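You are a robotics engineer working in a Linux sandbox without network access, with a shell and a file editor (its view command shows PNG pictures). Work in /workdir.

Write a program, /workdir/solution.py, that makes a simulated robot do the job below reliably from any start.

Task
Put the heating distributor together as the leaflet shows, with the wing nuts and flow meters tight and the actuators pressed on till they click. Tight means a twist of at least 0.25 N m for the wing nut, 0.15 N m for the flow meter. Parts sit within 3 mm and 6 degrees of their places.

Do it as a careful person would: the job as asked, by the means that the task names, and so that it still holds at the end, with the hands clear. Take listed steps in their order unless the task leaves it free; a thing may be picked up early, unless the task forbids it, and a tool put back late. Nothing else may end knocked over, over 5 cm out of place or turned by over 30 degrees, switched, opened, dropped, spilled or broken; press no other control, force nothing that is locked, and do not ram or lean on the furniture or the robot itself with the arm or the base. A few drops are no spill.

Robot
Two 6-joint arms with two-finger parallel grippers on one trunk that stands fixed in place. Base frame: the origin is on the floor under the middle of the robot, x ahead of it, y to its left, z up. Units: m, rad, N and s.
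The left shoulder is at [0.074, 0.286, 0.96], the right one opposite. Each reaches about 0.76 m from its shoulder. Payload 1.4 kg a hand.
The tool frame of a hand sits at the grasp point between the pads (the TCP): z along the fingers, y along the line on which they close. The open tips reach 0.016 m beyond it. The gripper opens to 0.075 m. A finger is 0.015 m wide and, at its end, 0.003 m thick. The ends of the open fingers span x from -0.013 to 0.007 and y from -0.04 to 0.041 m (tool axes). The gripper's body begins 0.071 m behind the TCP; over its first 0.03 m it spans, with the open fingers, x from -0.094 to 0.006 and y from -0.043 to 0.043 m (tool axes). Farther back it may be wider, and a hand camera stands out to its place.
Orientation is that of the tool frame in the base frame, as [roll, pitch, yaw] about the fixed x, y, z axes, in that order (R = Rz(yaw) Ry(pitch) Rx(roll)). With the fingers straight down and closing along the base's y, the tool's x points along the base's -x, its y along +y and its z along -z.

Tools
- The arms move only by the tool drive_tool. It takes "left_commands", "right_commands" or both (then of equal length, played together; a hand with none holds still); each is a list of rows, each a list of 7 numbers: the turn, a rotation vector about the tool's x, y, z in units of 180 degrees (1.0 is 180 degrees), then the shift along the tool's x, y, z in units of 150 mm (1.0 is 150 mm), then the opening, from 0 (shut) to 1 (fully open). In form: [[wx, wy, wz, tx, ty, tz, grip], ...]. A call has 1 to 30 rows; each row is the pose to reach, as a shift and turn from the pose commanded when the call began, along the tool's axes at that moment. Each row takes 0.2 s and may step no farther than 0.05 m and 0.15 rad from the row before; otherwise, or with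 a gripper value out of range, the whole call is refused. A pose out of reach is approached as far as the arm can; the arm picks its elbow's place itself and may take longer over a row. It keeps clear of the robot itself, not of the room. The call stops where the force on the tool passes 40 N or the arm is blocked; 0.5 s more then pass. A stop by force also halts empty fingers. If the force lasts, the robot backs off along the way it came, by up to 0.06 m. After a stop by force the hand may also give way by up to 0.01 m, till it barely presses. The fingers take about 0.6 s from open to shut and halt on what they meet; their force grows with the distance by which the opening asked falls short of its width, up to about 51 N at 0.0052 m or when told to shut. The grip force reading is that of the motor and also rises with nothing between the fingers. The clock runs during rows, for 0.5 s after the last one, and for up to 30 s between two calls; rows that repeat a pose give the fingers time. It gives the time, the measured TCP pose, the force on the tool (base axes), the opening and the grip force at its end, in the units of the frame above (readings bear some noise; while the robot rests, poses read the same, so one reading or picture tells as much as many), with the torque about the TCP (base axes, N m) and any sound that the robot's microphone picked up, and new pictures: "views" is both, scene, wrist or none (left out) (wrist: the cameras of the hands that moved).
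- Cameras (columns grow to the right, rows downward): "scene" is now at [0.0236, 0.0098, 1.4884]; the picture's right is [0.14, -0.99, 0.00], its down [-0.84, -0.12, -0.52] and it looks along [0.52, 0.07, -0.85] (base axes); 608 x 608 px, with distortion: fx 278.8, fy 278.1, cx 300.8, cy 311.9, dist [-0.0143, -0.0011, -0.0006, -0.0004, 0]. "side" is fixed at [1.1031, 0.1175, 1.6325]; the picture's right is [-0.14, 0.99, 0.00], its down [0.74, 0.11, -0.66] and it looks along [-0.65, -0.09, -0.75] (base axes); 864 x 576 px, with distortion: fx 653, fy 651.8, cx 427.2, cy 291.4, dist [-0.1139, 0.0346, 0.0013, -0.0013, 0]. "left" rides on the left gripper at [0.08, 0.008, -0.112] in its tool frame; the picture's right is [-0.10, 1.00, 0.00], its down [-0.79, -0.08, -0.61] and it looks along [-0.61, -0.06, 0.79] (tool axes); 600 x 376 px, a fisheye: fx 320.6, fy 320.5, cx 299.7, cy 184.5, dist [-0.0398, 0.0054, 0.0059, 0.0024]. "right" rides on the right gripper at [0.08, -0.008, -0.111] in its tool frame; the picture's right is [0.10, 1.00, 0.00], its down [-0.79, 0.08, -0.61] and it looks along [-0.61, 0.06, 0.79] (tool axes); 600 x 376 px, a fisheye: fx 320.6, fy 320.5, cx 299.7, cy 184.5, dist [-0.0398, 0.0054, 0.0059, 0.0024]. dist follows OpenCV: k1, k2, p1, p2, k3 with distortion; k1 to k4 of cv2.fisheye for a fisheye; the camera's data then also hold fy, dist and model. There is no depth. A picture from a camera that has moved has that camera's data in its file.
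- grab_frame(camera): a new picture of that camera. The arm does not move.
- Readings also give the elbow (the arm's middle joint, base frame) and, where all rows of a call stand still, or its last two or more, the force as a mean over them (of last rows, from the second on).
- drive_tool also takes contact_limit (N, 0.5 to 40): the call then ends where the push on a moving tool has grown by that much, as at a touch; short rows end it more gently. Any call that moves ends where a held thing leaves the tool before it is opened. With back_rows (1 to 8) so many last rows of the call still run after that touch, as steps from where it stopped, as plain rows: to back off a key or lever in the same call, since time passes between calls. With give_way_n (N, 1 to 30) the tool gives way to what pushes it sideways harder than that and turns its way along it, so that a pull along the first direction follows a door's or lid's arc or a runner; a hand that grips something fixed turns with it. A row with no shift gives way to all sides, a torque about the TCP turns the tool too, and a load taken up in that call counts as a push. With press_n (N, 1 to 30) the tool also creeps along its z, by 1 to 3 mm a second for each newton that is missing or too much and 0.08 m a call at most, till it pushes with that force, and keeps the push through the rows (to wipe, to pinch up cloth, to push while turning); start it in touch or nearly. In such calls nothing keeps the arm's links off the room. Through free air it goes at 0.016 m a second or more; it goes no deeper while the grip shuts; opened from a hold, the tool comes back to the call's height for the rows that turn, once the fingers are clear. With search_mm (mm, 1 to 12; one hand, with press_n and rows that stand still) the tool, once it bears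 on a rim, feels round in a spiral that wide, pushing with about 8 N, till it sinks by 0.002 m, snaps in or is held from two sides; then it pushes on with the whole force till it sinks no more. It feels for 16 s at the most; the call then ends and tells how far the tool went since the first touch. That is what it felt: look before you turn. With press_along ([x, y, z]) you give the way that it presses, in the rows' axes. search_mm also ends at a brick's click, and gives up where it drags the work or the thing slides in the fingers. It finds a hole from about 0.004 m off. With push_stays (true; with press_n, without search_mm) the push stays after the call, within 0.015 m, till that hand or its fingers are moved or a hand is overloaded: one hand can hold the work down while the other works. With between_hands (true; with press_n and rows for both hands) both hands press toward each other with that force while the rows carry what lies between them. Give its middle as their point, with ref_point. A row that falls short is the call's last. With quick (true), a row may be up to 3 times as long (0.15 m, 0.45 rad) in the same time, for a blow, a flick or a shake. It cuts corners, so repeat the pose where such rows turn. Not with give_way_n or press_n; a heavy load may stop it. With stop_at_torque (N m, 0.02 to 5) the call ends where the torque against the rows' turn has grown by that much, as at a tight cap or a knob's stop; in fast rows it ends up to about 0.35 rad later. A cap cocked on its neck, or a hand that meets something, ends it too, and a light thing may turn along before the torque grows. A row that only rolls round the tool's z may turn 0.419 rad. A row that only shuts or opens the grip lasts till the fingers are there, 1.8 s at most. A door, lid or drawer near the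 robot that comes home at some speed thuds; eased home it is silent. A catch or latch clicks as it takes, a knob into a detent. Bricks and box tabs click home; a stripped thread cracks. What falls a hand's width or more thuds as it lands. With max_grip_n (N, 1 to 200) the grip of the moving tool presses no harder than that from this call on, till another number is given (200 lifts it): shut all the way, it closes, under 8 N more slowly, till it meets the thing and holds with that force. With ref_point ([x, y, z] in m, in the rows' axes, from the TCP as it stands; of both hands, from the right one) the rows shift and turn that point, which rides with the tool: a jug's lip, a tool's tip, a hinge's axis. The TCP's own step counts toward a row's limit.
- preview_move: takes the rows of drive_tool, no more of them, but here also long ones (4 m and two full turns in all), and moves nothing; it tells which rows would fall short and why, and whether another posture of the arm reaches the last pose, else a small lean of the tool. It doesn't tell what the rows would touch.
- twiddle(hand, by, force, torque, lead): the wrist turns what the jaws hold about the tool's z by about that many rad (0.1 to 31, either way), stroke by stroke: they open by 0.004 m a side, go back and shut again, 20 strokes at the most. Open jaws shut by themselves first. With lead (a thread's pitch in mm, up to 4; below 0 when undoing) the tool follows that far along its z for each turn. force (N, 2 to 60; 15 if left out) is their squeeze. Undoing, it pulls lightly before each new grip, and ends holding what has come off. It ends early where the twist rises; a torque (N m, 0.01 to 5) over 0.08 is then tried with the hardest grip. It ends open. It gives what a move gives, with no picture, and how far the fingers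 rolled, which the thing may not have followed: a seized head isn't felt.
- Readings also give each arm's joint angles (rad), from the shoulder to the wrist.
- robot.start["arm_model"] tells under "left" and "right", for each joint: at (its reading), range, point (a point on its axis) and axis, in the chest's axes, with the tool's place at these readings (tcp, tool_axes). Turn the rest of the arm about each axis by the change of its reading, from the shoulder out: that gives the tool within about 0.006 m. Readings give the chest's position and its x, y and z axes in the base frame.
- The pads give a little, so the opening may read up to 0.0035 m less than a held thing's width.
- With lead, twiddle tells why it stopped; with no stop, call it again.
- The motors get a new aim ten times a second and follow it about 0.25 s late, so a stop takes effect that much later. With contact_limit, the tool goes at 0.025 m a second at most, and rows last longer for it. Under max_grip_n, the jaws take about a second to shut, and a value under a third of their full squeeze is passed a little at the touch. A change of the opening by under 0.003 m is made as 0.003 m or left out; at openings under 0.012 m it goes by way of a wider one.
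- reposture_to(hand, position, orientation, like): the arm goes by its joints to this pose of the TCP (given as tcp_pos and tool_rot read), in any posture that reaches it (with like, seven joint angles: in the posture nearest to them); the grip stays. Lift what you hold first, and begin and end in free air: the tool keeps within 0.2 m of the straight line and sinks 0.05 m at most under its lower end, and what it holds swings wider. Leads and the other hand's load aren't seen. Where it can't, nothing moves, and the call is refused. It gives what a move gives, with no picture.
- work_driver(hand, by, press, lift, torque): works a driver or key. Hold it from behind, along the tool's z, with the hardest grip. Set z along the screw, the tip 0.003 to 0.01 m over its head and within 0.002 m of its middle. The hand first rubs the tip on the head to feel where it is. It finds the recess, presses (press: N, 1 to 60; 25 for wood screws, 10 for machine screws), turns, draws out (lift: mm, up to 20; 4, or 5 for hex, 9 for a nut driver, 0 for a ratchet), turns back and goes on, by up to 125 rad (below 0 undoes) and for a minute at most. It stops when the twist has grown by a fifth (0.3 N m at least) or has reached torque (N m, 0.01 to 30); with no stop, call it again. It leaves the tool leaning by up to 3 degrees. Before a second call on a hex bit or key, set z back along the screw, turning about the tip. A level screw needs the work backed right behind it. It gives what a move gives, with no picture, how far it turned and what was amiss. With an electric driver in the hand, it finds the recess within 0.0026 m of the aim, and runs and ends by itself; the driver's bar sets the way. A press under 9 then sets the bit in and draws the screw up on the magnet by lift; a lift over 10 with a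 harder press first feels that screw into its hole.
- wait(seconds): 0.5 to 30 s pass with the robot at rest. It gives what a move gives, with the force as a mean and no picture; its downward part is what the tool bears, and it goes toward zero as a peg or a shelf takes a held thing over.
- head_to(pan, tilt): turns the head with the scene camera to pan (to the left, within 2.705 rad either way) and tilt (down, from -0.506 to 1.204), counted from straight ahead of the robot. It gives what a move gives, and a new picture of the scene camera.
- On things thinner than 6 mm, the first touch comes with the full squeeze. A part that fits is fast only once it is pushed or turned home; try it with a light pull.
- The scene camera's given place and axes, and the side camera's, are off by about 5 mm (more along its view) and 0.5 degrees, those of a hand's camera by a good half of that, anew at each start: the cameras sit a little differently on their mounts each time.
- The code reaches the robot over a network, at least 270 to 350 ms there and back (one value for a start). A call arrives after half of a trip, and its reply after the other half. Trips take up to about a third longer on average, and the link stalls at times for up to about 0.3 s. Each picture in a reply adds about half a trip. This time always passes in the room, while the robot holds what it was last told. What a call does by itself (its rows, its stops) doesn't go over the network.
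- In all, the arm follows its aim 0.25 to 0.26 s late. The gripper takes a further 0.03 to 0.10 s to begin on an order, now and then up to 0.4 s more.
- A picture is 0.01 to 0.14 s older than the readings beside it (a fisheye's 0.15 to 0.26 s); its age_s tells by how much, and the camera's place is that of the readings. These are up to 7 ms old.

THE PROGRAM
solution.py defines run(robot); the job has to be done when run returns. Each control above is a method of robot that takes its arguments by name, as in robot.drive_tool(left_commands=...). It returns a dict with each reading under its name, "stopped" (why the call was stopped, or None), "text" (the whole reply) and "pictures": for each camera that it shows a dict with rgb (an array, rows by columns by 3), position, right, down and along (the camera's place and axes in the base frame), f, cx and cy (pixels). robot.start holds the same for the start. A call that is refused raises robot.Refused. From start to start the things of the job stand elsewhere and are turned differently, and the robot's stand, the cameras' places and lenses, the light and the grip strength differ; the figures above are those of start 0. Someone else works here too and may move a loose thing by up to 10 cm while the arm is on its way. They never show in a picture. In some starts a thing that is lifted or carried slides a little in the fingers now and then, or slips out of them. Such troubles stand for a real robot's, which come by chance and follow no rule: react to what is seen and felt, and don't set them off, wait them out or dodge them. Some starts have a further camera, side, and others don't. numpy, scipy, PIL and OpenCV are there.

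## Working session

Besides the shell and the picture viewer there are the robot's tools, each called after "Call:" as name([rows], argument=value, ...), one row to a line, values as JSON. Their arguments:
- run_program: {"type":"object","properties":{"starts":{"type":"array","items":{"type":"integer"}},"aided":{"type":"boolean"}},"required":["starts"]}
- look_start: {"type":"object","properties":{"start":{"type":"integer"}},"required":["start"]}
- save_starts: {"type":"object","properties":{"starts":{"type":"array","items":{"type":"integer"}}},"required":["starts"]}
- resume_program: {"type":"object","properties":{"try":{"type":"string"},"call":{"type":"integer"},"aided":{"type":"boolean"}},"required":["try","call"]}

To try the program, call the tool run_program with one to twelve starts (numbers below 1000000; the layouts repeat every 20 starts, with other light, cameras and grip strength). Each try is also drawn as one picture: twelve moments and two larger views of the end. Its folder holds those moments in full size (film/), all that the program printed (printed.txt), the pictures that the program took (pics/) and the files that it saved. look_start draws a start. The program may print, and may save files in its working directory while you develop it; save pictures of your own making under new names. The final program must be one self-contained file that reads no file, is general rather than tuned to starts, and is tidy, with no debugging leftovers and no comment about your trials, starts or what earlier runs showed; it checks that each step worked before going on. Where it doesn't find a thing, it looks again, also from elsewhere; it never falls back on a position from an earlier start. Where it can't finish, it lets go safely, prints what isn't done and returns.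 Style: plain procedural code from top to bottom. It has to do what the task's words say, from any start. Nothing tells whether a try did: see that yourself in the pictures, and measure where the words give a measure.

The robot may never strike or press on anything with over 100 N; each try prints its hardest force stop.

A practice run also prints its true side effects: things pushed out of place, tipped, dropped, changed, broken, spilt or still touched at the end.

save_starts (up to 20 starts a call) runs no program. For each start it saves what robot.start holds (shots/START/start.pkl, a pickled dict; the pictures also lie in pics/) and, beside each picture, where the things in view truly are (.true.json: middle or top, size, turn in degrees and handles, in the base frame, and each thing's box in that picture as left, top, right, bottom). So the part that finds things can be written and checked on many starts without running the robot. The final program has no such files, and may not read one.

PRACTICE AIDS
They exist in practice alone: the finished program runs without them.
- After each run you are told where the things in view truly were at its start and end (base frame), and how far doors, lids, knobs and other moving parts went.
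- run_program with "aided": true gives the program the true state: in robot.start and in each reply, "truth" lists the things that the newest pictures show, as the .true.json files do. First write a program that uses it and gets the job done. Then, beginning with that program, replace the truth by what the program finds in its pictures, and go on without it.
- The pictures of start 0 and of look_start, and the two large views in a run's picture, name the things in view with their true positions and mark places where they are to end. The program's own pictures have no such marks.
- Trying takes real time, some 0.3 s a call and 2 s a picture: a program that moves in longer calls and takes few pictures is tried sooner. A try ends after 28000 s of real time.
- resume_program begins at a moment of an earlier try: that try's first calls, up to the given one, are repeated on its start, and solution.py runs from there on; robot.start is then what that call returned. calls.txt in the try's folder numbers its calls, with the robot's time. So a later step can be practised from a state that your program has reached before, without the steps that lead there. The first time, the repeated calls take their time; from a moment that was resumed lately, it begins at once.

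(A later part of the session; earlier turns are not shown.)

```bash
cd /workdir && cat src/p3b_match.py src/p3c_find.py src/p4_plan.py
```

```text
# ---------------------------------------------------------------- searching a picture for a shape

def matches(view):
    """How well each stuff explains each pixel, from 0 to 1."""
    if view.match is None:
        tint = tints(255 * view.linear ** (1 / 2.2))
        sample = tint[::4, ::4].reshape(-1, 3)
        woody = sample[(np.abs(sample - [0.14, -0.28, 4.8]) < [0.13, 0.14, 0.7]).all(1)]
        if len(woody) > 1200 or view.camera not in S.balance:
            S.balance[view.camera] = np.median(np.vstack([woody, [0.12, -0.22, 4.8]]), 0).astype(np.float32)
        tint -= S.balance[view.camera]
        misfit = np.array([np.square((tint - mean) / spread) @ np.ones(3, np.float32) for mean, spread in zip(TINT, SPREAD)])
        view.match = np.exp((misfit.min(0) - misfit) / 4)
    return view.match


def gains(view, *left_out):
    """How much better each stuff explains each pixel than the table, the floor and the known things do.

    The hand's layer tells which pixels are not hidden by it.
    """
    rows, columns = view.rgb.shape[:2]
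    at = np.stack(np.meshgrid(np.arange(1, columns + 2, 3), np.arange(1, rows + 2, 3)), -1)
    eye, directions = view.pose[:3, 3], rays(view, at.reshape(-1, 2))
    depth, stuff = cast(scene_around(view, *left_out), eye, directions)
    ground = eye + directions * (TABLE - eye[2]) / np.minimum(directions[:, 2:], -1e-3)
    stuff[np.isinf(depth) & (on_map(S.table, ground) < -0.01)] = STEEL
    stuff = stuff.reshape(at.shape[:2]).repeat(3, 0).repeat(3, 1)[:rows, :columns]
    match = matches(view)
    explained = np.max([match[k] * cv2.dilate(np.uint8(stuff == k), np.ones((3, 3))) for k in np.unique(stuff)], 0)
    gain = np.where(stuff == WOOD, match - explained, np.maximum(match - 1.4 * explained, -0.4) * (stuff != HAND))
    gain[HAND] = stuff != HAND
    return np.pad(gain[:, 1:-1, 1:-1], ((0, 0), (1, 1), (1, 1)))


def template(view, form, where):
    """Points on a shape and just round it as the camera sees it, with their stuffs and weights."""
    eye, corners = view.pose[:3, 3], apply(where, form.corners)
    ahead = corners.mean(0) - eye
    across = unit(np.cross(ahead, where[:3, np.argmax(form.high - form.low)] + 0.01 * Z))
    axes = np.array([across, unit(np.cross(ahead, across))])
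    flat = (corners - eye) @ axes.T * (ahead @ ahead / np.maximum((corners - eye) @ ahead, 0.3 * ahead @ ahead))[:, None]
    pitch = np.sqrt(np.prod(np.ptp(flat, axis=0)) / 500)
    grid = np.stack(np.meshgrid(*[np.arange(low - 3 * pitch, high + 3 * pitch, pitch)
                                  for low, high in zip(flat.min(0), flat.max(0))]), -1)
    directions = unit(ahead + grid.reshape(-1, 2) @ axes)
    depth, stuff = cast([(form, where)], eye, directions)
    spread = cv2.dilate(stuff.reshape(grid.shape[:2]).astype(np.uint8), np.ones((5, 5))).ravel()
    inside, ring = stuff != WOOD, (stuff == WOOD) & (spread != WOOD)
    stuff = np.where(inside, stuff, spread)
    weight = inside / np.sqrt(np.bincount(stuff[inside], minlength=len(TINT)) + 1)[stuff]
    weight = 0.6 * weight / weight.sum() - 0.4 * ring / ring.sum()
    points = eye + directions * np.where(np.isfinite(depth), depth, ahead @ ahead / (directions @ ahead))[:, None]
    return points[weight != 0], stuff[weight != 0], weight[weight != 0]


def slide(view, gain, form, guess, reach, count):
    """The best score, at most 1, of a pose slid over the table by up to `reach`, and that pose."""
    points, stuff, weight = template(view, form, guess)
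    sight = unit(points.mean(0) - view.pose[:3, 3])
    ahead, sag = unit(sight * [1, 1, 0]), 0.15 * (view.camera in HANDS) * np.hypot(*sight[:2])
    ways = reach * np.array([np.cross(Z, ahead), (sag * Z - sight[2] * ahead) / np.hypot(sight[2], np.sqrt(0.15 * sag))])
    anchors = pixels(view, points + (np.array(list(itertools.product((-1, 0, 1), repeat=2))) @ ways)[:, None])
    steps = np.linspace(-1, 1, count)
    blend = np.column_stack([steps * (steps - 1) / 2, 1 - steps ** 2, steps * (steps + 1) / 2])
    column, row = np.moveaxis(np.rint(np.tensordot(np.kron(blend, blend), anchors, 1)).astype(int), -1, 0)
    row, column = row.clip(0, gain.shape[1] - 1), column.clip(0, gain.shape[2] - 1)
    scores = gain[stuff, row, column] @ weight / np.maximum(0.5, gain[HAND, row, column] @ weight.clip(0) / 0.6) ** 0.7
    return scores.max(), pose(steps[list(divmod(scores.argmax(), count))] @ ways) @ guess


def search(view, gain, form, guesses, reach, turn):
    """The best (score, pose) near guesses that lie `turn` apart in heading."""
    stride = 0.3 * np.sort(form.high - form.low)[1]
    found = [slide(view, gain, form, guess, reach, 2 * int(reach / stride + 0.99) + 1) for guess in guesses]
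    for keep, part in ((4, 1 / 3), (1, 1 / 9)):
        found = [slide(view, gain, form, turned_about(where, centre_of(form, where), k * part * turn), 4 * part * stride, 9)
                 for _, where in sorted(found, key=lambda pair: -pair[0])[:keep] for k in (-1, 0, 1)]
    return max(found, key=lambda pair: pair[0])


# ---------------------------------------------------------------- finding things

ON_SIDE = np.array([[0, 0, 1], [1, 0, 0], [0, 1, 0.0]])
BARS, SMALL = ('red bar', 'blue bar'), ('nut', 'meter', 'actuator')
# For each kind: how many there are, the stuff and size of the patch that marks one, and how far off its middle may be.
KINDS = {'stand': (1, BLUE, 0.03, 0.07), 'leaflet': (1, WHITE, 0.09, 0.12), 'red bar': (1, BRASS, 0.05, 0.12),
         'blue bar': (1, BRASS, 0.05, 0.12), 'rest': (1, BEECH, 0.05, 0.06), 'holder': (1, BEECH, 0.03, 0.035),
         'strap': (2, STEEL, 0.015, 0.05), 'actuator': (3, WHITE, 0.013, 0.015), 'meter': (3, RED, 0.008, 0.014),
         'nut': (2, STEEL, 0.008, 0.012)}
CELL = 0.003
GROUND = np.stack(np.meshgrid(np.arange(0.1, 0.95, CELL), np.arange(-0.7, 1.0, CELL), [TABLE], indexing='ij'), -1)[:, :, 0]


def postures(kind):
    """The ways in which a thing comes to rest, the usual one first: rotations and heights of its origin."""
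    high = SHAPES[kind].high
    if kind in BARS:
        return [(np.eye(3), 0.047), (spin(0, np.pi / 2), 0.023), (spin(0, -np.pi / 2), 0.023)]
    if kind in SMALL:
        return [(ON_SIDE, high[1]), (np.eye(3), 0), (spin(0, np.pi), high[2])][:2 if kind == 'meter' else 3]
    if kind == 'strap':
        return [(np.eye(3), 0), (spin(1, np.pi), high[2]), (spin(1, np.pi / 2), high[0])]
    return [(np.eye(3), 0)]


def laid(kind, centre, azimuth, posture=0, level=TABLE):
    """Pose of a thing at rest with its middle over a point."""
    rotation, height = postures(kind)[posture]
    rotation = spin(2, azimuth) @ rotation
    return pose(np.r_[(centre - centre_of(SHAPES[kind], pose(rotation=rotation)))[:2], level + height], rotation)


def fallen(kind, where):
    """A guess at where a thing lies that fell from a pose."""
    return laid(kind, centre_of(SHAPES[kind], where), heading(where[:3, 2 if kind in SMALL else 0]))


def from_above(view, picture, height=0.0):
    """A picture laid out over the cells of the ground."""
    points = GROUND + Z * height
    return cv2.remap(picture, pixels(view, points).astype(np.float32), None, cv2.INTER_LINEAR) * in_frame(view, points, 1)


def on_map(cells, points):
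    index = np.rint((points[..., :2] - GROUND[0, 0, :2]) / CELL).astype(int).clip(0, np.array(cells.shape) - 1)
    return cells[index[..., 0], index[..., 1]]


def opened(cells, size):
    return ndimage.maximum_filter(ndimage.minimum_filter(cells, round(size / CELL)), round(size / CELL))


def map_table(view):
    """Note for each cell of the ground how far inside the table's front and left edges it lies."""
    wood = from_above(view, matches(view)[WOOD])

    def profile(direction, cells):
        depth = GROUND @ direction - (GROUND[cells] @ direction).min()
        return depth, np.bincount((depth[cells] / CELL).astype(int), wood[cells] - 0.12)

    def rise(turn):
        return ndimage.gaussian_filter1d(profile(spin(2, turn)[:, 0], near)[1], 2, order=1, mode='nearest')

    near = (np.linalg.norm(GROUND[..., :2] - [0.3, 0], axis=-1) < 0.6) & (GROUND[..., 0] < 0.6)
    turn = max(np.arange(-0.3, 0.31, 0.01), key=lambda angle: rise(angle).max())
    behind = profile(spin(2, turn)[:, 0], near)[0] - CELL * rise(turn).argmax() - 0.011
    along, amount = profile(spin(2, turn)[:, 1], (behind > 0) & (behind < 0.55))
    fall = ndimage.gaussian_filter1d(amount, 2, order=1) * (np.abs(np.arange(len(amount)) - np.cumsum(amount).argmax()) < 18)
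    S.table = np.minimum(behind, CELL * fall.argmin() - along)


def patches(view, gain, kind, count):
    """Where patches of a kind's stuff and size lie on the table within the arms' work, the clearest first."""
    _, stuff, size, _ = KINDS[kind]
    above = from_above(view, gain[stuff].clip(0, 1) ** 3, min(0.1, SHAPES[kind].high[2]) / 2)
    clear = ndimage.gaussian_filter(above, size / CELL) - ndimage.gaussian_filter(above, 2.5 * size / CELL)
    peaks = (clear == ndimage.maximum_filter(clear, int(3 * size / CELL))) & (clear > 0.003) & (S.table > (-0.05 if kind in BARS else 0.003))
    spots = GROUND[peaks][np.argsort(-clear[peaks])]
    spots = spots[spots[:, 0] < (0.95 if kind == 'leaflet' else 0.88)]
    for stand in things_of('stand'):
        spots = spots[np.abs(spots[:, 1] - stand.pose[1, 3]) < {'leaflet': 0.3, 'holder': 0.45}.get(kind, 0.62)]
    for leaflet in things_of('leaflet'):
        inside = apply(inverse(leaflet.pose), spots)
        spots = spots[(np.abs(inside[:, 0]) > 0.22) | (inside[:, 1] < 0.005)]
    return list(spots[:count]) + [middle(bar) for bar in things_of(*BARS) if kind in BARS and bar.place is None]


def match_at(view, gain, kind, centre, reach, ways=(0,)):
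    """The best (score, pose) of a kind near a point, in any heading."""
    count = 64 if kind in BARS else 18 if kind in SMALL else 32
    guesses = [laid(kind, centre, 2 * np.pi * k / count, posture) for k in range(count) for posture in ways]
    guesses = [guess for guess in guesses if kind != 'leaflet' or guess[0, 1] > 0.85]
    return search(view, gain, SHAPES[kind], guesses, reach, 2 * np.pi / count)


def candidates(view, kind, count, ways=(0,), left_out=()):
    """Distinct (score, pose) pairs of a kind in a picture, the best first."""
    gain, kept = gains(view, *left_out), []
    found = [match_at(view, gain, kind, spot, KINDS[kind][3], ways) for spot in patches(view, gain, kind, count)]
    for score, where in sorted(found, key=lambda pair: -pair[0]):
        if all(np.linalg.norm(centre_of(SHAPES[kind], where) - centre_of(SHAPES[kind], other)) > 0.02 for _, other in kept):
            kept.append((score, where))
    return kept


def survey(view):
    """Take stock of the table from the head's picture."""
    map_table(view)
    for kind in ('stand', 'leaflet'):
        thing = add_thing(kind, candidates(view, kind, 3)[0][1])
        thing.pose = fit_thing(view, thing, (0.01, 0.01, 1e-4, 1e-4, 1e-4, 0.06), (6, 4, 3, 2, 2)).pose
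    for _ in BARS:
        found = [(*pair, kind) for kind in BARS if not things_of(kind) for pair in candidates(view, kind, 3, range(3))]
        _, where, kind = max(found, key=lambda entry: entry[0])
        add_thing(kind, where)
    beneath = [levelled(bar.pose) @ pose((0, y, 0)) for bar in things_of(*BARS) for y in (-0.044, 0.044)]
    add_thing('rest', search(view, gains(view), SHAPES['rest'], beneath, 0.01, 0.1)[1])
    for kind in ('holder', 'strap', 'actuator', 'meter', 'nut'):
        for _, where in candidates(view, kind, KINDS[kind][0] + 5)[:KINDS[kind][0]]:
            add_thing(kind, where)


def map_clutter(view):
    """Note for each cell of the ground how far it is from anything big that is no part of this job."""
    foreign = from_above(view, np.float32((gains(view)[:HAND].max(0) > 0.5) & (matches(view)[WOOD] < 0.25))) > 0.5
    pieces = ndimage.label(opened(~opened(~foreign, 0.015) & (S.table > 0), 0.033))[0]
    S.clutter = CELL * ndimage.distance_transform_edt((pieces == 0) | (np.bincount(pieces.ravel())[pieces] * CELL ** 2 < 0.003))


def in_sight(view, thing, where):
    """The share of a thing at a pose that a picture would show."""
    points = apply(where, load_points(thing.kind))[::3]
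    sight = points - view.pose[:3, 3]
    hidden = cast(scene_around(view, thing), view.pose[:3, 3], unit(sight))[0] < np.linalg.norm(sight, axis=1) - 0.008
    return np.mean(in_frame(view, points) & ~hidden)


def confirm(view, gain, thing, guess):
    """Fit a thing that rests at about a guessed pose, and rate the fit; 1 or more is convincing."""
    up = np.abs(guess[2, :3])
    doubt = np.r_[0.004 - 0.001 * up, (0.045 if thing.kind in BARS else 0.015) + 0.08 * up]
    found = fit_thing(view, thing, doubt, (8, 5, 3, 2, 2), guess)
    found.score = slide(view, gain, thing.shape, found.pose, 0, 1)[0] / max(0.45, in_sight(view, thing, found.pose)) ** 0.3
    found.rating = min(found.share / 0.4, found.hits / 22, found.score / (0.1 if thing.kind in BARS else 0.3),
                       (found.share + found.score) / (0.8 if thing.kind in BARS else 1))
    return found


def track(view, thing):
    """Refit a thing in a close picture. Returns whether it still lies about where it was."""
    gain = gains(view, thing)
    found = confirm(view, gain, thing, thing.pose)
    if found.rating < 1.2:
        guesses = [turned_about(thing.pose, middle(thing), turn) for turn in (-0.15, 0, 0.15)]
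        other = confirm(view, gain, thing, search(view, gain, thing.shape, guesses, 0.01, 0.15)[1])
        found = other if other.rating > found.rating + 0.15 else found
    say('track', thing.kind, '%.2f %.2f %d' % (found.share, found.score, found.hits), err(thing.pose, found.pose))
    if found.rating >= 0.7:
        thing.pose = found.pose
    return found.rating >= 0.7


def locate(view, thing):
    """Find a loose thing in a hand's picture. Returns whether it lies there, or close by."""
    gain, centre = gains(view, thing), middle(thing)
    found = confirm(view, gain, thing, thing.pose)
    for way in range(len(postures(thing.kind))):
        if found.rating < 1.3 or thing.seen == 1 and way == 0:
            spots = [centre] + [spot for spot in patches(view, gain, thing.kind, 4) if 0.02 < np.linalg.norm(spot - centre) < 0.15]
            for spot in spots:
                other = confirm(view, gain, thing, match_at(view, gain, thing.kind, spot, max(0.025, KINDS[thing.kind][3]), [way])[1])
                if other.rating >= 1 and (found.rating < 1 or other.share + other.score > found.share + found.score + 0.1):
                    found = other
    say('locate', thing.kind, '%.2f %.2f %d' % (found.share, found.score, found.hits), err(thing.pose, found.pose))
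    if found.rating >= 1:
        thing.pose, thing.seen = found.pose, np.linalg.norm(found.pose[:3, 3] - view.pose[:3, 3])
    return found.rating >= 1


def observe(view, *left_out):
    """Refit the loose things that a hand's picture shows better than earlier ones did."""
    for thing in things_of('holder', 'strap', *BARS, *SMALL):
        distance = np.linalg.norm(middle(thing) - view.pose[:3, 3])
        if thing.place is None and thing not in left_out + (S.arm[view.camera].load,):
            if distance < min(0.4, thing.seen - 0.03) and in_sight(view, thing, thing.pose) > 0.8:
                locate(view, thing)
# ---------------------------------------------------------------- keeping clear

PARKED = {hand: np.array([yaw, -0.3, 1.9, 1.1, 0, 0]) for hand, yaw in zip(HANDS, (1.3, -1.3))}


def hand_points(width):
    """Points on the hand at an opening, and the room that each needs."""
    return hand_points_mm(3 * int(np.ceil(width / 0.003 - 0.01)))


@functools.lru_cache(None)
def hand_points_mm(width):
    fingers = skin(finger_shape(width), 0.005)
    tips = [(x, side * (width / 2000 + y), z) for side in (-1, 1) for x, y, z in ((.006, .003, .016), (-.0075, .002, .0145))]
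    fingers = np.vstack([fingers, tips])
    body = np.vstack([skin(palm_shape(width), 0.016), skin(CAMERA, 0.016)])
    return np.vstack([fingers, body]), np.r_[0.001 + 0.05 * (0.016 - fingers[:, 2]), np.full(len(body), 0.007)]


@functools.lru_cache(None)
def load_points(kind):
    return skin(SHAPES[kind], 0.012 if 'bar' in kind else 0.006)


def arm_points(hand, q, width):
    tool, points, _ = chain(hand, q)
    near, room = hand_points(width)
    links = [np.linspace(points[2], points[3], 8), np.linspace(points[3], points[4], 3),
             np.linspace(points[4], apply(tool, (-0.044, 0, -0.125)), 3)]
    return np.vstack([apply(tool, near)] + links), np.r_[room, np.full(14, 0.045)]


def spare(form, points, room, enough=0.03):
    """The least spare room between a shape and points in its frame."""
    near = np.maximum(form.low - points, points - form.high).max(1) - room < enough
    if not near.any():
        return enough
    beyond = points[near] @ form.planes[:, :3].T + form.planes[:, 3]
    return min(enough, (np.maximum.reduceat(beyond, form.first, axis=1).min(1) - room[near]).min())


def gap(points, room, left_out=(), enough=0.03, floor=TABLE):
    """The least spare room between points and the table, the trunk and the things."""
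    room = np.broadcast_to(room, len(points))
    least = min((points[:, 2] - room).min() - floor, spare(TRUNK, points, room + 0.012, enough))
    least = min(least, (np.maximum(on_map(S.clutter, points), points[:, 2] - TABLE - 0.04) - room).min())
    low, high = points.min(0) - room.max() - enough, points.max(0) + room.max() + enough
    for thing in S.things:
        corners = apply(thing.pose, thing.shape.corners)
        if (corners.max(0) > low).all() and (corners.min(0) < high).all() and thing not in left_out:
            least = spare(thing.shape, (points - thing.pose[:3, 3]) @ thing.pose[:3, :3], room, least)
    return least


def lies_free(thing, where):
    """Whether a thing can be laid down at a pose."""
    points = apply(where, load_points(thing.kind))
    feet = points[points[:, 2] < TABLE + 0.012]
    return on_map(S.table, feet).min() > 0.005 and gap(points + Z * np.clip(TABLE + 0.013 - points[:, 2:], 0, 1), 0.012, [thing]) > 0


def free_spots(thing):
    """Places on the table, near an arm, with nothing close by."""
    spots = np.array(list(itertools.product(np.arange(0.22, 0.66, 0.025), np.arange(-0.5, 0.7, 0.035), [TABLE + 0.03])))
    return [spot for spot in spots[on_map(S.table, spots) > 0.02] if min(radius(hand, spot) for hand in HANDS) < 0.58
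            and gap(spot[None] - 0.0001 * Z, 0.029, [thing]) > 0]


def arm_gap(hand, q, width, left_out=()):
    return gap(*arm_points(hand, q, width), left_out)


def travel_gap(hand, q):
    """Spare room round the arm and its load."""
    arm = S.arm[hand]
    if arm.load is None:
        return arm_gap(hand, q, max(arm.width, opening(hand)))
    points, room = arm_points(hand, q, opening(hand))
    carried = apply(forward(hand, q) @ arm.hold, load_points(arm.load.kind))
    return gap(np.vstack([points, carried]), np.r_[room, np.full(len(carried), 0.002)], [arm.load])


def sweep(hand, start, goal, stride):
    """Evenly spaced joint positions after `start` up to `goal`, with the tool about `stride` apart."""
    count = int(max(np.abs(goal - start) * [0.5, 0.4, 0.35, 0.3, 0.25, 0.25]) / stride) + 1
    return list(np.linspace(start, goal, count + 1)[1:])


def route(hand, goal, margin=0.02):
    """Corners of a way to a joint position that keeps `margin` clear, or as clear as its ends are."""
    start = joints(hand)
    ends = [(forward(hand, q)[:3, 3], travel_gap(hand, q) - 0.002) for q in (start, goal)]

    def passable(a, b):
        for q in sweep(hand, a, b, 0.015):
            point = forward(hand, q)[:3, 3]
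            if travel_gap(hand, q) < min([margin] + [spare + 8 * margin * np.linalg.norm(point - end) for end, spare in ends]):
                return False
        return True

    def ways_out(q):
        tool = forward(hand, q)
        outs = [solve_joints(hand, lifted(backed(tool, back), up), 0.05)
                for back, up in ((0, 0.04), (0.05, 0), (0, 0.09), (0.06, 0.06), (0, 0.15), (0.1, 0.1))]
        outs += [q + [0, -0.4, 0.3, 0, 0, 0], q + [0, -0.7, 0.5, 0, 0, 0]]
        return [q] + [out for out in outs if out is not None and slack(hand, out) > 0.05 and passable(q, out)]

    if passable(start, goal):
        return [start, goal]
    pairs = sorted(itertools.product(ways_out(start), ways_out(goal)),
                   key=lambda pair: np.abs(np.diff([start, *pair, goal], axis=0)).max(1).sum())
    for a, b in pairs:
        if passable(a, b):
            return [start, a, b, goal]
    for a, b in pairs[::-1] * 3:
        between = (a + b) / 2 + S.random.normal(0, 0.3, 6) + [0, -0.3, 0, 0, 0, 0]
        if slack(hand, between) > 0.05 and passable(a, between) and passable(between, b):
            return [start, a, between, b, goal]
    if margin > 0.005:
        return route(hand, goal, margin / 2)
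    raise Setback('no clear way for the %s arm' % hand)


def travel(hand, goal, margin=0.02, width=None):
    """Go to a joint position, round whatever is in the way."""
    arm = S.arm[hand]
    if goal is not PARKED[hand]:
        park(HANDS[hand == 'left'])
    corners = route(hand, goal, margin)
    stride = 0.035 if arm.load is None else 0.022
    path = [q for a, b in zip(corners, corners[1:]) if b is not a for q in sweep(hand, a, b, stride)]
    if not follow(hand, path[:-1] + sweep(hand, ([corners[0]] + path)[-2], goal, stride / 2.5), width):
        raise Setback('the %s arm was stopped on its way' % hand)


def park(hand):
    if np.abs(joints(hand) - PARKED[hand]).max() > 0.2:
        travel(hand, PARKED[hand], 0.028)
```

```bash
cd /workdir && cat src/p5_calib.py src/p6_carry.py src/p7_skills.py
```

```text
# ---------------------------------------------------------------- calibration on the stand

def viewpoint(hand, target, distance, roll, tilt, swing=0.0):
    """Joint position with a point in the open part of the hand camera's picture, or None."""
    rotation = pointing(bearing(hand, target) + swing, tilt, roll)
    sight = np.array([0.08, 0, -0.112]) + distance * unit(np.array([-0.33, 0, 1]))
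    return solve_joints(hand, pose(target - rotation @ sight, rotation), 0.2)


def refit_arms(sightings):
    """Find each arm's joint offsets and base pose, and the stand's place, that explain the pictures of it best."""
    stand = things_of('stand')[0]
    spread = np.r_[np.tile([10, 7, 9, 60, 35, 60, 3, 3, 3, 4, 7], 2), 8, 8, 15] / 1000
    usual = np.array([0, 0.3, 1.6, 1.24, 0, 0])

    def misfit(unknown):
        values = unknown * spread
        for hand, own in zip(HANDS, values[:22].reshape(2, 11)):
            arm = S.arm[hand]
            arm.offset, arm.base = own[:6] + [0, 0.007, 0, 0, 0, 0], from_vector([0, 0, 0, own[9], own[10] - 0.013, 0])
            arm.base[:3, 3] = own[6:9] + (as_read(hand, usual) - forward(hand, usual + arm.offset))[:3, 3]
        stand.pose = S.stand_seen @ from_vector([values[22], values[23], 0, 0, 0, values[24]])
        rows = [unknown]
        for view, seen, weight in sightings:
            hand = view.camera
            camera = forward(hand, view.joints + offsets(hand, view.joints)) @ S.arm[hand].mount @ view.mount
            rows.append(weight @ to_vector(inverse(camera @ seen) @ stand.pose))
        return np.concatenate(rows)

    misfit(least_squares(misfit, np.zeros(25), loss='soft_l1', f_scale=2).x)


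def sight_stand(view, stand, unsure):
    """Fit the stand in a hand picture; while `unsure`, from guesses all round its expected place."""
    turns = [(0, 0)] + [(a, b) for a in (-0.11, 0, 0.11) for b in (-0.11, 0, 0.11) if unsure and (a or b)]
    fits = []
    for a, b in turns:
        guess = view.pose @ from_vector([0, 0, 0, a, b, 0]) @ inverse(view.pose) @ stand.pose
        sighting = (view, stand.shape, np.eye(4), view.screens)
        fits.append(fit([sighting], guess, [0.02] * 3 + [0.06] * 3, (24, 20, 16, 12, 8, 5, 3, 2, 2)))
        if fits[-1].share > 0.6:
            break
    return max(fits, key=lambda found: found.hits)


def calibrate():
    """Learn where the hands truly are from pictures of the stand's coloured panels and of the fingers."""
    stand, sightings = things_of('stand')[0], []
    S.stand_seen = stand.pose
    for hand in sorted(HANDS, key=lambda name: radius(name, stand.pose[:3, 3])):
        views = []
        for roll, swing in [(0, 0), (0.7, 0.4), (1.5, -0.3), (0.4, -0.5), (-0.4, 0.5), (-1.5, 0.3), (-0.8, -0.4),
                            (0, 0.1), (1, 0), (-1, 0), (0.2, 0.3), (-0.2, -0.3)]:
            tilts = np.arange(0, 1.3, 0.15)[::1 if len(views) % 2 else -1]
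            spots = (viewpoint(hand, stand.pose[:3, 3], distance, roll, tilt, swing)
                     for distance in (0.27, 0.32, 0.38, 0.45) for tilt in tilts)
            least = 0.05 if len(views) < 2 else 0.025
            q = next((q for q in spots if q is not None and gap(*arm_points(hand, q, 0.075), enough=0.06) > least), None)
            if q is None or len(views) == 8:
                continue
            travel(hand, q, 0.028)
            view = look(hand)
            found = sight_stand(view, stand, len(views) < 3)
            snap(view, 'cal')
            if found.share > 0.4 and found.hits > 60:
                spread = 4 * np.linalg.inv(found.information) + np.diag(np.square([0.0012] * 3 + [0.005] * 3))
                sightings.append((view, inverse(view.pose) @ found.pose, np.linalg.cholesky(np.linalg.inv(spread)).T))
                views.append(view)
                refit_arms(sightings)
        if len(views) < 3:
            raise Setback('the %s camera could not make out the stand' % hand)
        for view in views:
            view.pose = view.mount
        fingers = [(view, view.screens[0][0], np.eye(4), [(view.screens[1][0], np.eye(4))]) for view in views]
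        S.arm[hand].mount = inverse(fit(fingers, np.eye(4), [0.002] * 3 + [0.004] * 3, (10, 8, 5, 3, 2, 2)).pose)
        refit_arms(sightings)


def look_at(target, roll, distance):
    """A picture of a place from the nearer hand, or None if it cannot get there."""
    hand = min(HANDS, key=lambda name: radius(name, target))
    for farther, tilt in itertools.product((0, 0.06, 0.14), (0, 0.2, 0.4, 0.6, 0.8)):
        q = viewpoint(hand, target, distance + farther, roll, tilt)
        if q is not None and arm_gap(hand, q, 0.075) > 0.025:
            travel(hand, q, 0.028, 0.075)
            return look(hand)
    return None


def inspect(thing):
    """Look at a loose thing from close by, from several sides if need be. Returns whether it is there."""
    for roll in (0, 1.5, -1.5):
        view = look_at(middle(thing), roll, 0.28 if thing.kind in BARS else 0.22)
        if view:
            there = locate(view, thing)
            observe(view, thing)
            snap(view, 'inspect')
            if there or in_sight(view, thing, thing.pose) > 0.9 and roll:
                return there
    return False


def find_again(thing):
    """Search for a thing that is not where it was: from the head, then with the hands all over the table."""
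    ways, last = range(len(postures(thing.kind))), middle(thing)
    for hand in HANDS:
        park(hand)
    view = look('scene')
    snap(view, 'again')
    for _, where in candidates(view, thing.kind, 6, ways, [thing])[:3]:
        thing.pose, thing.seen = where, 1.0
        if inspect(thing):
            return
    spots = np.array(list(itertools.product(np.arange(0.28, 0.8, 0.12), np.arange(-0.45, 0.8, 0.17), [TABLE])))
    for spot in sorted(spots[on_map(S.table, spots) > 0], key=lambda spot: np.linalg.norm(spot - last))[:20]:
        view = look_at(spot, 0, 0.26)
        for _, where in candidates(view, thing.kind, 3, ways, [thing]) if view else []:
            thing.pose, thing.seen = where, 1.0
            if locate(view, thing):
                return
    raise Setback('the %s is nowhere to be seen' % thing.kind)


def get_bearings():
    """Find everything from the head, calibrate the arms on the stand, then look closely at each part."""
    for hand in HANDS:
        follow(hand, sweep(hand, joints(hand), PARKED[hand], 0.035))
    S.reply = S.robot.head_to(pan=0.2, tilt=1.0)
    view = look('scene')
    survey(view)
    map_clutter(view)
    snap(view, 'head')
    calibrate()
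    stand = things_of('stand')[0]
    S.head = stand.pose @ inverse(S.stand_seen)
    view.pose = S.head @ view.pose
    for thing in S.things:
        thing.pose = thing.pose if thing is stand else S.head @ thing.pose
    map_table(view)
    map_clutter(view)
    for thing in sorted(things_of('strap', *BARS, *SMALL), key=lambda thing: middle(thing)[1]):
        if thing.seen > 0.33:
            inspect(thing)


# ---------------------------------------------------------------- picking and placing

TIPS = np.array([[0.0059, 0, 0.016], [-0.0075, 0, 0.0145]])
GRIP_FORCE = {'red bar': 200, 'blue bar': 200, 'strap': 200, 'nut': 30, 'meter': 40, 'actuator': 40}


def lying(kind, centre, azimuth):
    """Pose of a small part on its side, with its top towards an azimuth."""
    rotation, size = spin(2, azimuth) @ ON_SIDE, SHAPES[kind].high
    return pose(np.r_[centre[:2], TABLE + size[1]] - rotation[:, 2] * size[2] / 2, rotation)


def levelled(where):
    return pose(np.r_[where[:2, 3], TABLE], spin(2, heading(where[:3, 0])))


def tip_grasp(point, rotation, width, cost, frame=np.eye(3)):
    """A grasp with the fingertips' lowest corner at a point; `frame` is the thing's rotation as it lies."""
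    corner = min(TIPS, key=lambda tip: (rotation @ tip)[2])
    return SimpleNamespace(tool=pose(rotation=frame.T) @ pose(point - rotation @ corner, rotation), width=width, cost=cost)


def pad_grasp(contact, rotation, depth, width, cost, frame=np.eye(3)):
    """A grasp with a point well inside the pads, and the fingertips `depth` below it."""
    down = -rotation[2]
    spots = [np.array([x, 0, ((TIPS @ down).max() - depth - x * down[0]) / down[2]]) for x in np.arange(0.003, -0.009, -0.001)]
    spot = max(spots, key=lambda p: min(0.006, 0.0062 - p[0], 0.0153 + 0.11 * p[0] - p[2], 0.81 * p[0] - 0.585 * p[2] + 0.0146))
    return SimpleNamespace(tool=pose(rotation=frame.T) @ pose(contact - rotation @ spot, rotation), width=width, cost=cost)


@functools.lru_cache(None)
def grasps(kind):
    """Ways to hold a thing: the tool's pose in the thing's frame, the width between the pads, and a cost."""
    found = []
    for tilt, turn in itertools.product(np.radians(np.arange(-45, 61, 5)), (0, np.pi)):
        if 'bar' in kind:
            found.append(tip_grasp(np.array([-0.012, 0, -0.01]), pointing(turn, tilt), 0.034, abs(tilt)))
            for skew in (-0.25, 0, 0.25):
                rotation = pointing(turn + np.pi / 2 + skew, tilt)
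                point = Z * 0.0185 + 0.003 * np.sign(tilt + 0.1) * spin(2, turn + np.pi / 2 + skew)[0:3, 0]
                found.append(tip_grasp(point, rotation, 0.027, 3.5 + 2 * abs(tilt) + 3 * abs(skew)))
        elif kind == 'strap':
            rotation = pointing(turn + np.pi / 2, tilt)
            for along in (-0.045, 0, 0.045):
                point = np.array([0, along + 0.008 * rotation[1, 2], 0.004])
                found.append(tip_grasp(point, rotation, 0.022, 0.5 * abs(tilt) + 30 * abs(along)))
        else:
            along, depth, width = {'nut': (0.0145, 0.0075, 0.041), 'meter': (0.026, 0.009, 0.026),
                                   'actuator': (0.033, 0.01, 0.04)}[kind]
            found.append(pad_grasp(X * along, pointing(turn, tilt), depth, width, 0, ON_SIDE))
            length = SHAPES[kind].high[2]
            if tilt >= 0:
                point = np.array([length / 2, 0, -0.006]) + 0.003 * pointing(turn + np.pi / 2, tilt)[:, 2] * [1, 1, 0]
                found.append(tip_grasp(point, pointing(turn + np.pi / 2, tilt), length, 1.5, ON_SIDE))
    return [grasp for grasp in found if spare(SHAPES[kind], apply(grasp.tool, hand_points(clear_width(grasp))[0]),
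                                              hand_points(clear_width(grasp))[1]) > -0.0015]


def clear_width(grasp):
    return min(0.075, grasp.width + 0.018)


def width_round(thing, tool):
    """The opening that fits round a thing which lies askew between the fingers."""
    points = apply(inverse(tool) @ thing.pose, load_points(thing.kind))
    between = (points[:, 0] < 0.012) & (points[:, 0] > 0.7 * points[:, 2] - 0.025) & (points[:, 2] < 0.021)
    return 2 * np.abs(points[between, 1]).max(initial=0) + 0.012


def resting(kind, centre, azimuth):
    """Pose of a thing laid down on the table."""
    if kind in SMALL:
        return lying(kind, centre, azimuth)
    return pose(np.r_[centre[:2], TABLE - SHAPES[kind].low[2]], spin(2, azimuth))


def room_for(hand, grasp, thing, where, width):
    """Spare room for the arm that takes or leaves a thing at a pose."""
    tool = where @ grasp.tool
    least = 1.0
    for stage in (tool, backed(tool, 0.018), backed(tool, 0.035), lifted(tool, 0.018), lifted(tool, 0.035)):
        points, room = arm_points(hand, solve_many(hand, stage), width)
        if (points[:, 2] - room).min() < TABLE - 0.001:
            return -1.0
        least = min(least, gap(points, room, [thing], 0.008, 0))
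        if least < 0:
            break
    return least


def plan_carry(thing, goals):
    """The first step of the cheapest way to bring a thing to one of the goals, laying it down between grasps."""
    stops = [resting(thing.kind, spot, azimuth) for spot in free_spots(thing)
             for azimuth in np.arange(0, 2 * np.pi, np.pi / 6)]
    skews = np.array([0] if 'bar' in thing.kind else [0, 0.25, -0.25, 0.5, -0.5, 0.7, -0.7])
    starts = [turned_about(thing.pose, middle(thing), skew) for skew in skews]
    poses, ends = np.array(starts + goals + stops), slice(len(starts), len(starts) + len(goals))
    ways = list(itertools.product(HANDS, grasps(thing.kind)))
    cost = np.empty((len(poses), len(ways)))
    for k, (hand, grasp) in enumerate(ways):
        tools = poses @ grasp.tool
        margin = np.minimum(slack(hand, solve_many(hand, tools)), slack(hand, solve_many(hand, lifted(tools, 0.035))))
        cost[:, k] = np.where(margin > 0.08, 2 + grasp.cost / 2 + np.maximum(0, 0.4 - margin) / 0.3, np.inf)
        lowest = apply(grasp.tool, hand_points(0.05)[0]) @ poses[-1, 2, :3] + poses[-1, 2, 3] - hand_points(0.05)[1]
        cost[ends.stop:, k] += np.inf if lowest.min() < TABLE - 0.001 else 0
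        cost[1:ends.start, k] += np.inf if thing.kind == 'nut' and grasp.width > 0.03 else 0
        cost[ends, k] += 20 * np.maximum(0, np.arccos(np.clip(-tools[ends, 2, 2], -1, 1)) - 0.9)
    checked, fits = set(), {}
    for _ in range(3000):
        total, steps = np.r_[3 * np.abs(skews), np.full(len(poses) - len(skews), np.inf)], []
        for _ in range(3):
            taken = total[:, None] + cost
            source = taken.argmin(0)
            laid = taken[source, range(len(ways))] + cost
            way = laid.argmin(1)
            total = laid[range(len(poses)), way]
            steps.append((total[ends].copy(), source, way))
            total[:ends.stop] = np.inf
        last = min(range(3), key=lambda n: steps[n][0].min())
        if not np.isfinite(steps[last][0].min()):
            return None
        at, used = ends.start + steps[last][0].argmin(), []
        for _, source, way in steps[last::-1]:
            used += [(at, way[at]), (source[way[at]], way[at])]
            at = source[way[at]]
        if checked.issuperset(used):
            hand, grasp = ways[used[-1][1]]
            return SimpleNamespace(hand=hand, grasp=grasp, skew=skews[at], goal=poses[used[-2][0]], steps=last + 1,
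                                   cost=steps[last][0].min())
        for at, k in set(used) - checked:
            checked.add((at, k))
            if at >= ends.stop and at not in fits:
                fits[at] = lies_free(thing, poses[at])
                cost[at] += 0 if fits[at] else np.inf
            if np.isfinite(cost[at, k]):
                hand, grasp = ways[k]
                width = grasp.width + 0.005 if ends.start <= at < ends.stop else clear_width(grasp)
                if 0 < at < ends.start:
                    width = width_round(thing, poses[at] @ grasp.tool)
                room = room_for(hand, grasp, thing, poses[at], width) if width <= 0.075 else -1
                cost[at, k] += np.inf if room < 0 else 6 * (1 - room / 0.008) ** 2
    return None


def locate_stand(view):
    """Refit the stand together with the bars that lie in it."""
    stand = things_of('stand')[0]
    members = [(stand, np.eye(4))] + [(bar, bar.place) for bar in things_of('red bar', 'blue bar') if bar.place is not None]
    sightings = [(view, thing.shape, relative, scene_around(view, thing)) for thing, relative in members]
    found = fit(sightings, levelled(stand.pose), (0.006, 0.006, 0.004, 0.015, 0.015, 0.03))
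    say('stand', round(found.share, 2), found.hits, err(stand.pose, found.pose), mm(np.sqrt(np.diag(np.linalg.inv(found.information)))))
    stand.pose = found.pose
    for thing in S.things:
        if thing.place is not None:
            thing.pose = stand.pose @ thing.place
    return found


def locate_load(view):
    """Refit what the hand holds."""
    arm = S.arm[view.camera]
    thing = arm.load
    doubt = (0.001, 0.0006, 0.001, 0.01, 0.03, 0.01)
    found = fit([(view, thing.shape, arm.hold, view.screens)], view.tool, doubt, (8, 5, 3, 2, 2))
    say('load', round(found.share, 2), found.hits, err(np.eye(4), inverse(view.tool) @ found.pose), mm(np.sqrt(np.diag(np.linalg.inv(found.information)))))
    thing.pose = found.pose @ arm.hold
    if thing.kind == 'strap' and unit(view.pose[:3, 3] - thing.pose[:3, 3]) @ thing.pose[:3, 2] > 0.6:
        step, clear = find_rim(view, thing.pose @ pose(0.015 * Z), 0.0047, (0.001, 0.006))
        say('rim', mm(step), round(float(clear), 2))
        thing.pose = thing.pose @ pose(step * (clear > 0.38))
    arm.hold = inverse(view.tool) @ thing.pose
    return found


def pick(plan, thing):
    hand, grasp, arm = plan.hand, plan.grasp, S.arm[plan.hand]

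    def goal():
        return turned_about(thing.pose, middle(thing), plan.skew) @ grasp.tool

    width = min(0.075, width_round(thing, goal())) if plan.skew else clear_width(grasp)
    travel(hand, solve_many(hand, backed(goal(), 0.04)), width=width)
    known = thing.pose
    for distance, within in ((0.018, 0.002), (0, 0.001), (0, 0.0006))[:2 + (thing.kind == 'nut')]:
        view, thing.pose = look(hand), known
        planned = goal()
        there = track(view, thing)
        snap(view, 'locate')
        if not there or apart(planned, goal())[0] > 0.012 or apart(planned, goal())[1] > 0.2:
            thing.seen = thing.seen if there else 1.0
            raise Setback('the %s is not where it was' % thing.kind)
        settle(hand, backed(goal(), distance), 0.01 * Z, goal()[:3, 2], within, (0.002 if distance == 0 else 0.006, 0.04))
    say('at grasp', err(np.eye(4), inverse(goal()) @ tool_pose(hand)))
    lies = goal() @ inverse(grasp.tool)
    arm.hold = inverse(tool_pose(hand)) @ lies
    set_jaws(hand, 0, GRIP_FORCE[thing.kind])
    say('closed', opening(hand), S.reply[hand + '_grasp_force'], force(hand))
    if abs(opening(hand) - grasp.width) > 0.005:
        set_jaws(hand, width)
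        raise Setback('the fingers missed the ' + thing.kind)
    arm.hold = pose((0, -(arm.hold @ grasp.tool)[1, 3], 0)) @ arm.hold
    arm.load, arm.weight = thing, BAR_WEIGHT * ('bar' in thing.kind)
    shift(hand, lifted(tool_pose(hand), 0.035), 0.006)
    view = look(hand)
    locate_load(view)
    snap(view, 'held')


def release(hand, clearance=0.012):
    arm = S.arm[hand]
    thing, arm.weight = arm.load, 0
    thing.pose = tool_pose(hand) @ arm.hold
    set_jaws(hand, 0, GRIP_FORCE[thing.kind])
    set_jaws(hand, opening(hand) + clearance)
    arm.load = None
    shift(hand, backed(tool_pose(hand), 0.035), 0.008)


def lay(hand, where):
    arm = S.arm[hand]
    thing, tool = arm.load, where @ inverse(arm.hold)
    travel(hand, solve_many(hand, lifted(tool, 0.03)))
    shift(hand, lifted(tool, -0.003), 0.004, free=False)
    release(hand)
    thing.pose = where
    thing.seen = thing.seen if track(look(hand), thing) else 1.0


def hover(hand, entry, tip, within, slop=0.03, clearance=0.005):
    """Hold the load's leading point just over its entry pose on the stand, on the arc that the shoulder takes.

    Gives where on the entry's level that arc arrives.
    """
    arm, stand = S.arm[hand], things_of('stand')[0]
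    for attempt in range(5):
        view = look(hand)
        locate_load(view)
        locate_stand(view)
        snap(view, 'hover')
        point = apply(arm.hold, tip)
        way = unit(jacobian(hand, joints(hand), apply(stand.pose @ entry, tip))[:3, 1])
        goal = pose(-way * clearance) @ stand.pose @ entry @ inverse(arm.hold)
        before = apply(tool_pose(hand), point)
        say('hover', err(tool_pose(hand) @ arm.hold, goal @ arm.hold), near(arm.load))
        settle(hand, goal, point, way, within, (0.0025, slop))
        if np.linalg.norm(apply(tool_pose(hand), point) - before) < 0.0012:
            break
    now, target = apply(tool_pose(hand), point), apply(stand.pose @ entry, tip)
    return now + way * (target[2] - now[2]) / way[2] - target


def height_over(hand, where, tip):
    """How far the load's leading point is above its place in a pose on the stand."""
    return apply(tool_pose(hand) @ S.arm[hand].hold, tip)[2] - apply(things_of('stand')[0].pose @ where, tip)[2]


def nod(hand, rise, push=0.0):
    """Raise or lower the hand by the shoulder alone, so that the other joints stay as they are."""
    q, shoulder = joints(hand), np.eye(6)[1]
    turn = rise / jacobian(hand, q, forward(hand, q)[:3, 3])[2, 1]
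    follow(hand, [q + shoulder * turn * k / 4 for k in range(1, 5)], free=False, push=push * shoulder)


def lower(hand, depth, force):
    """Nod down by `depth`, leaning on whatever is in the way with up to `force`. Returns whether the hand got there."""
    goal = tool_pose(hand)[2, 3] - depth
    for push in np.arange(0, force + 0.1, 2):
        nod(hand, goal - tool_pose(hand)[2, 3], push)
        say('  lower', push, mm(tool_pose(hand)[2, 3] - goal), S.reply[hand + '_ft_force'])
        if tool_pose(hand)[2, 3] < goal + 0.002:
            return True
    return False
```

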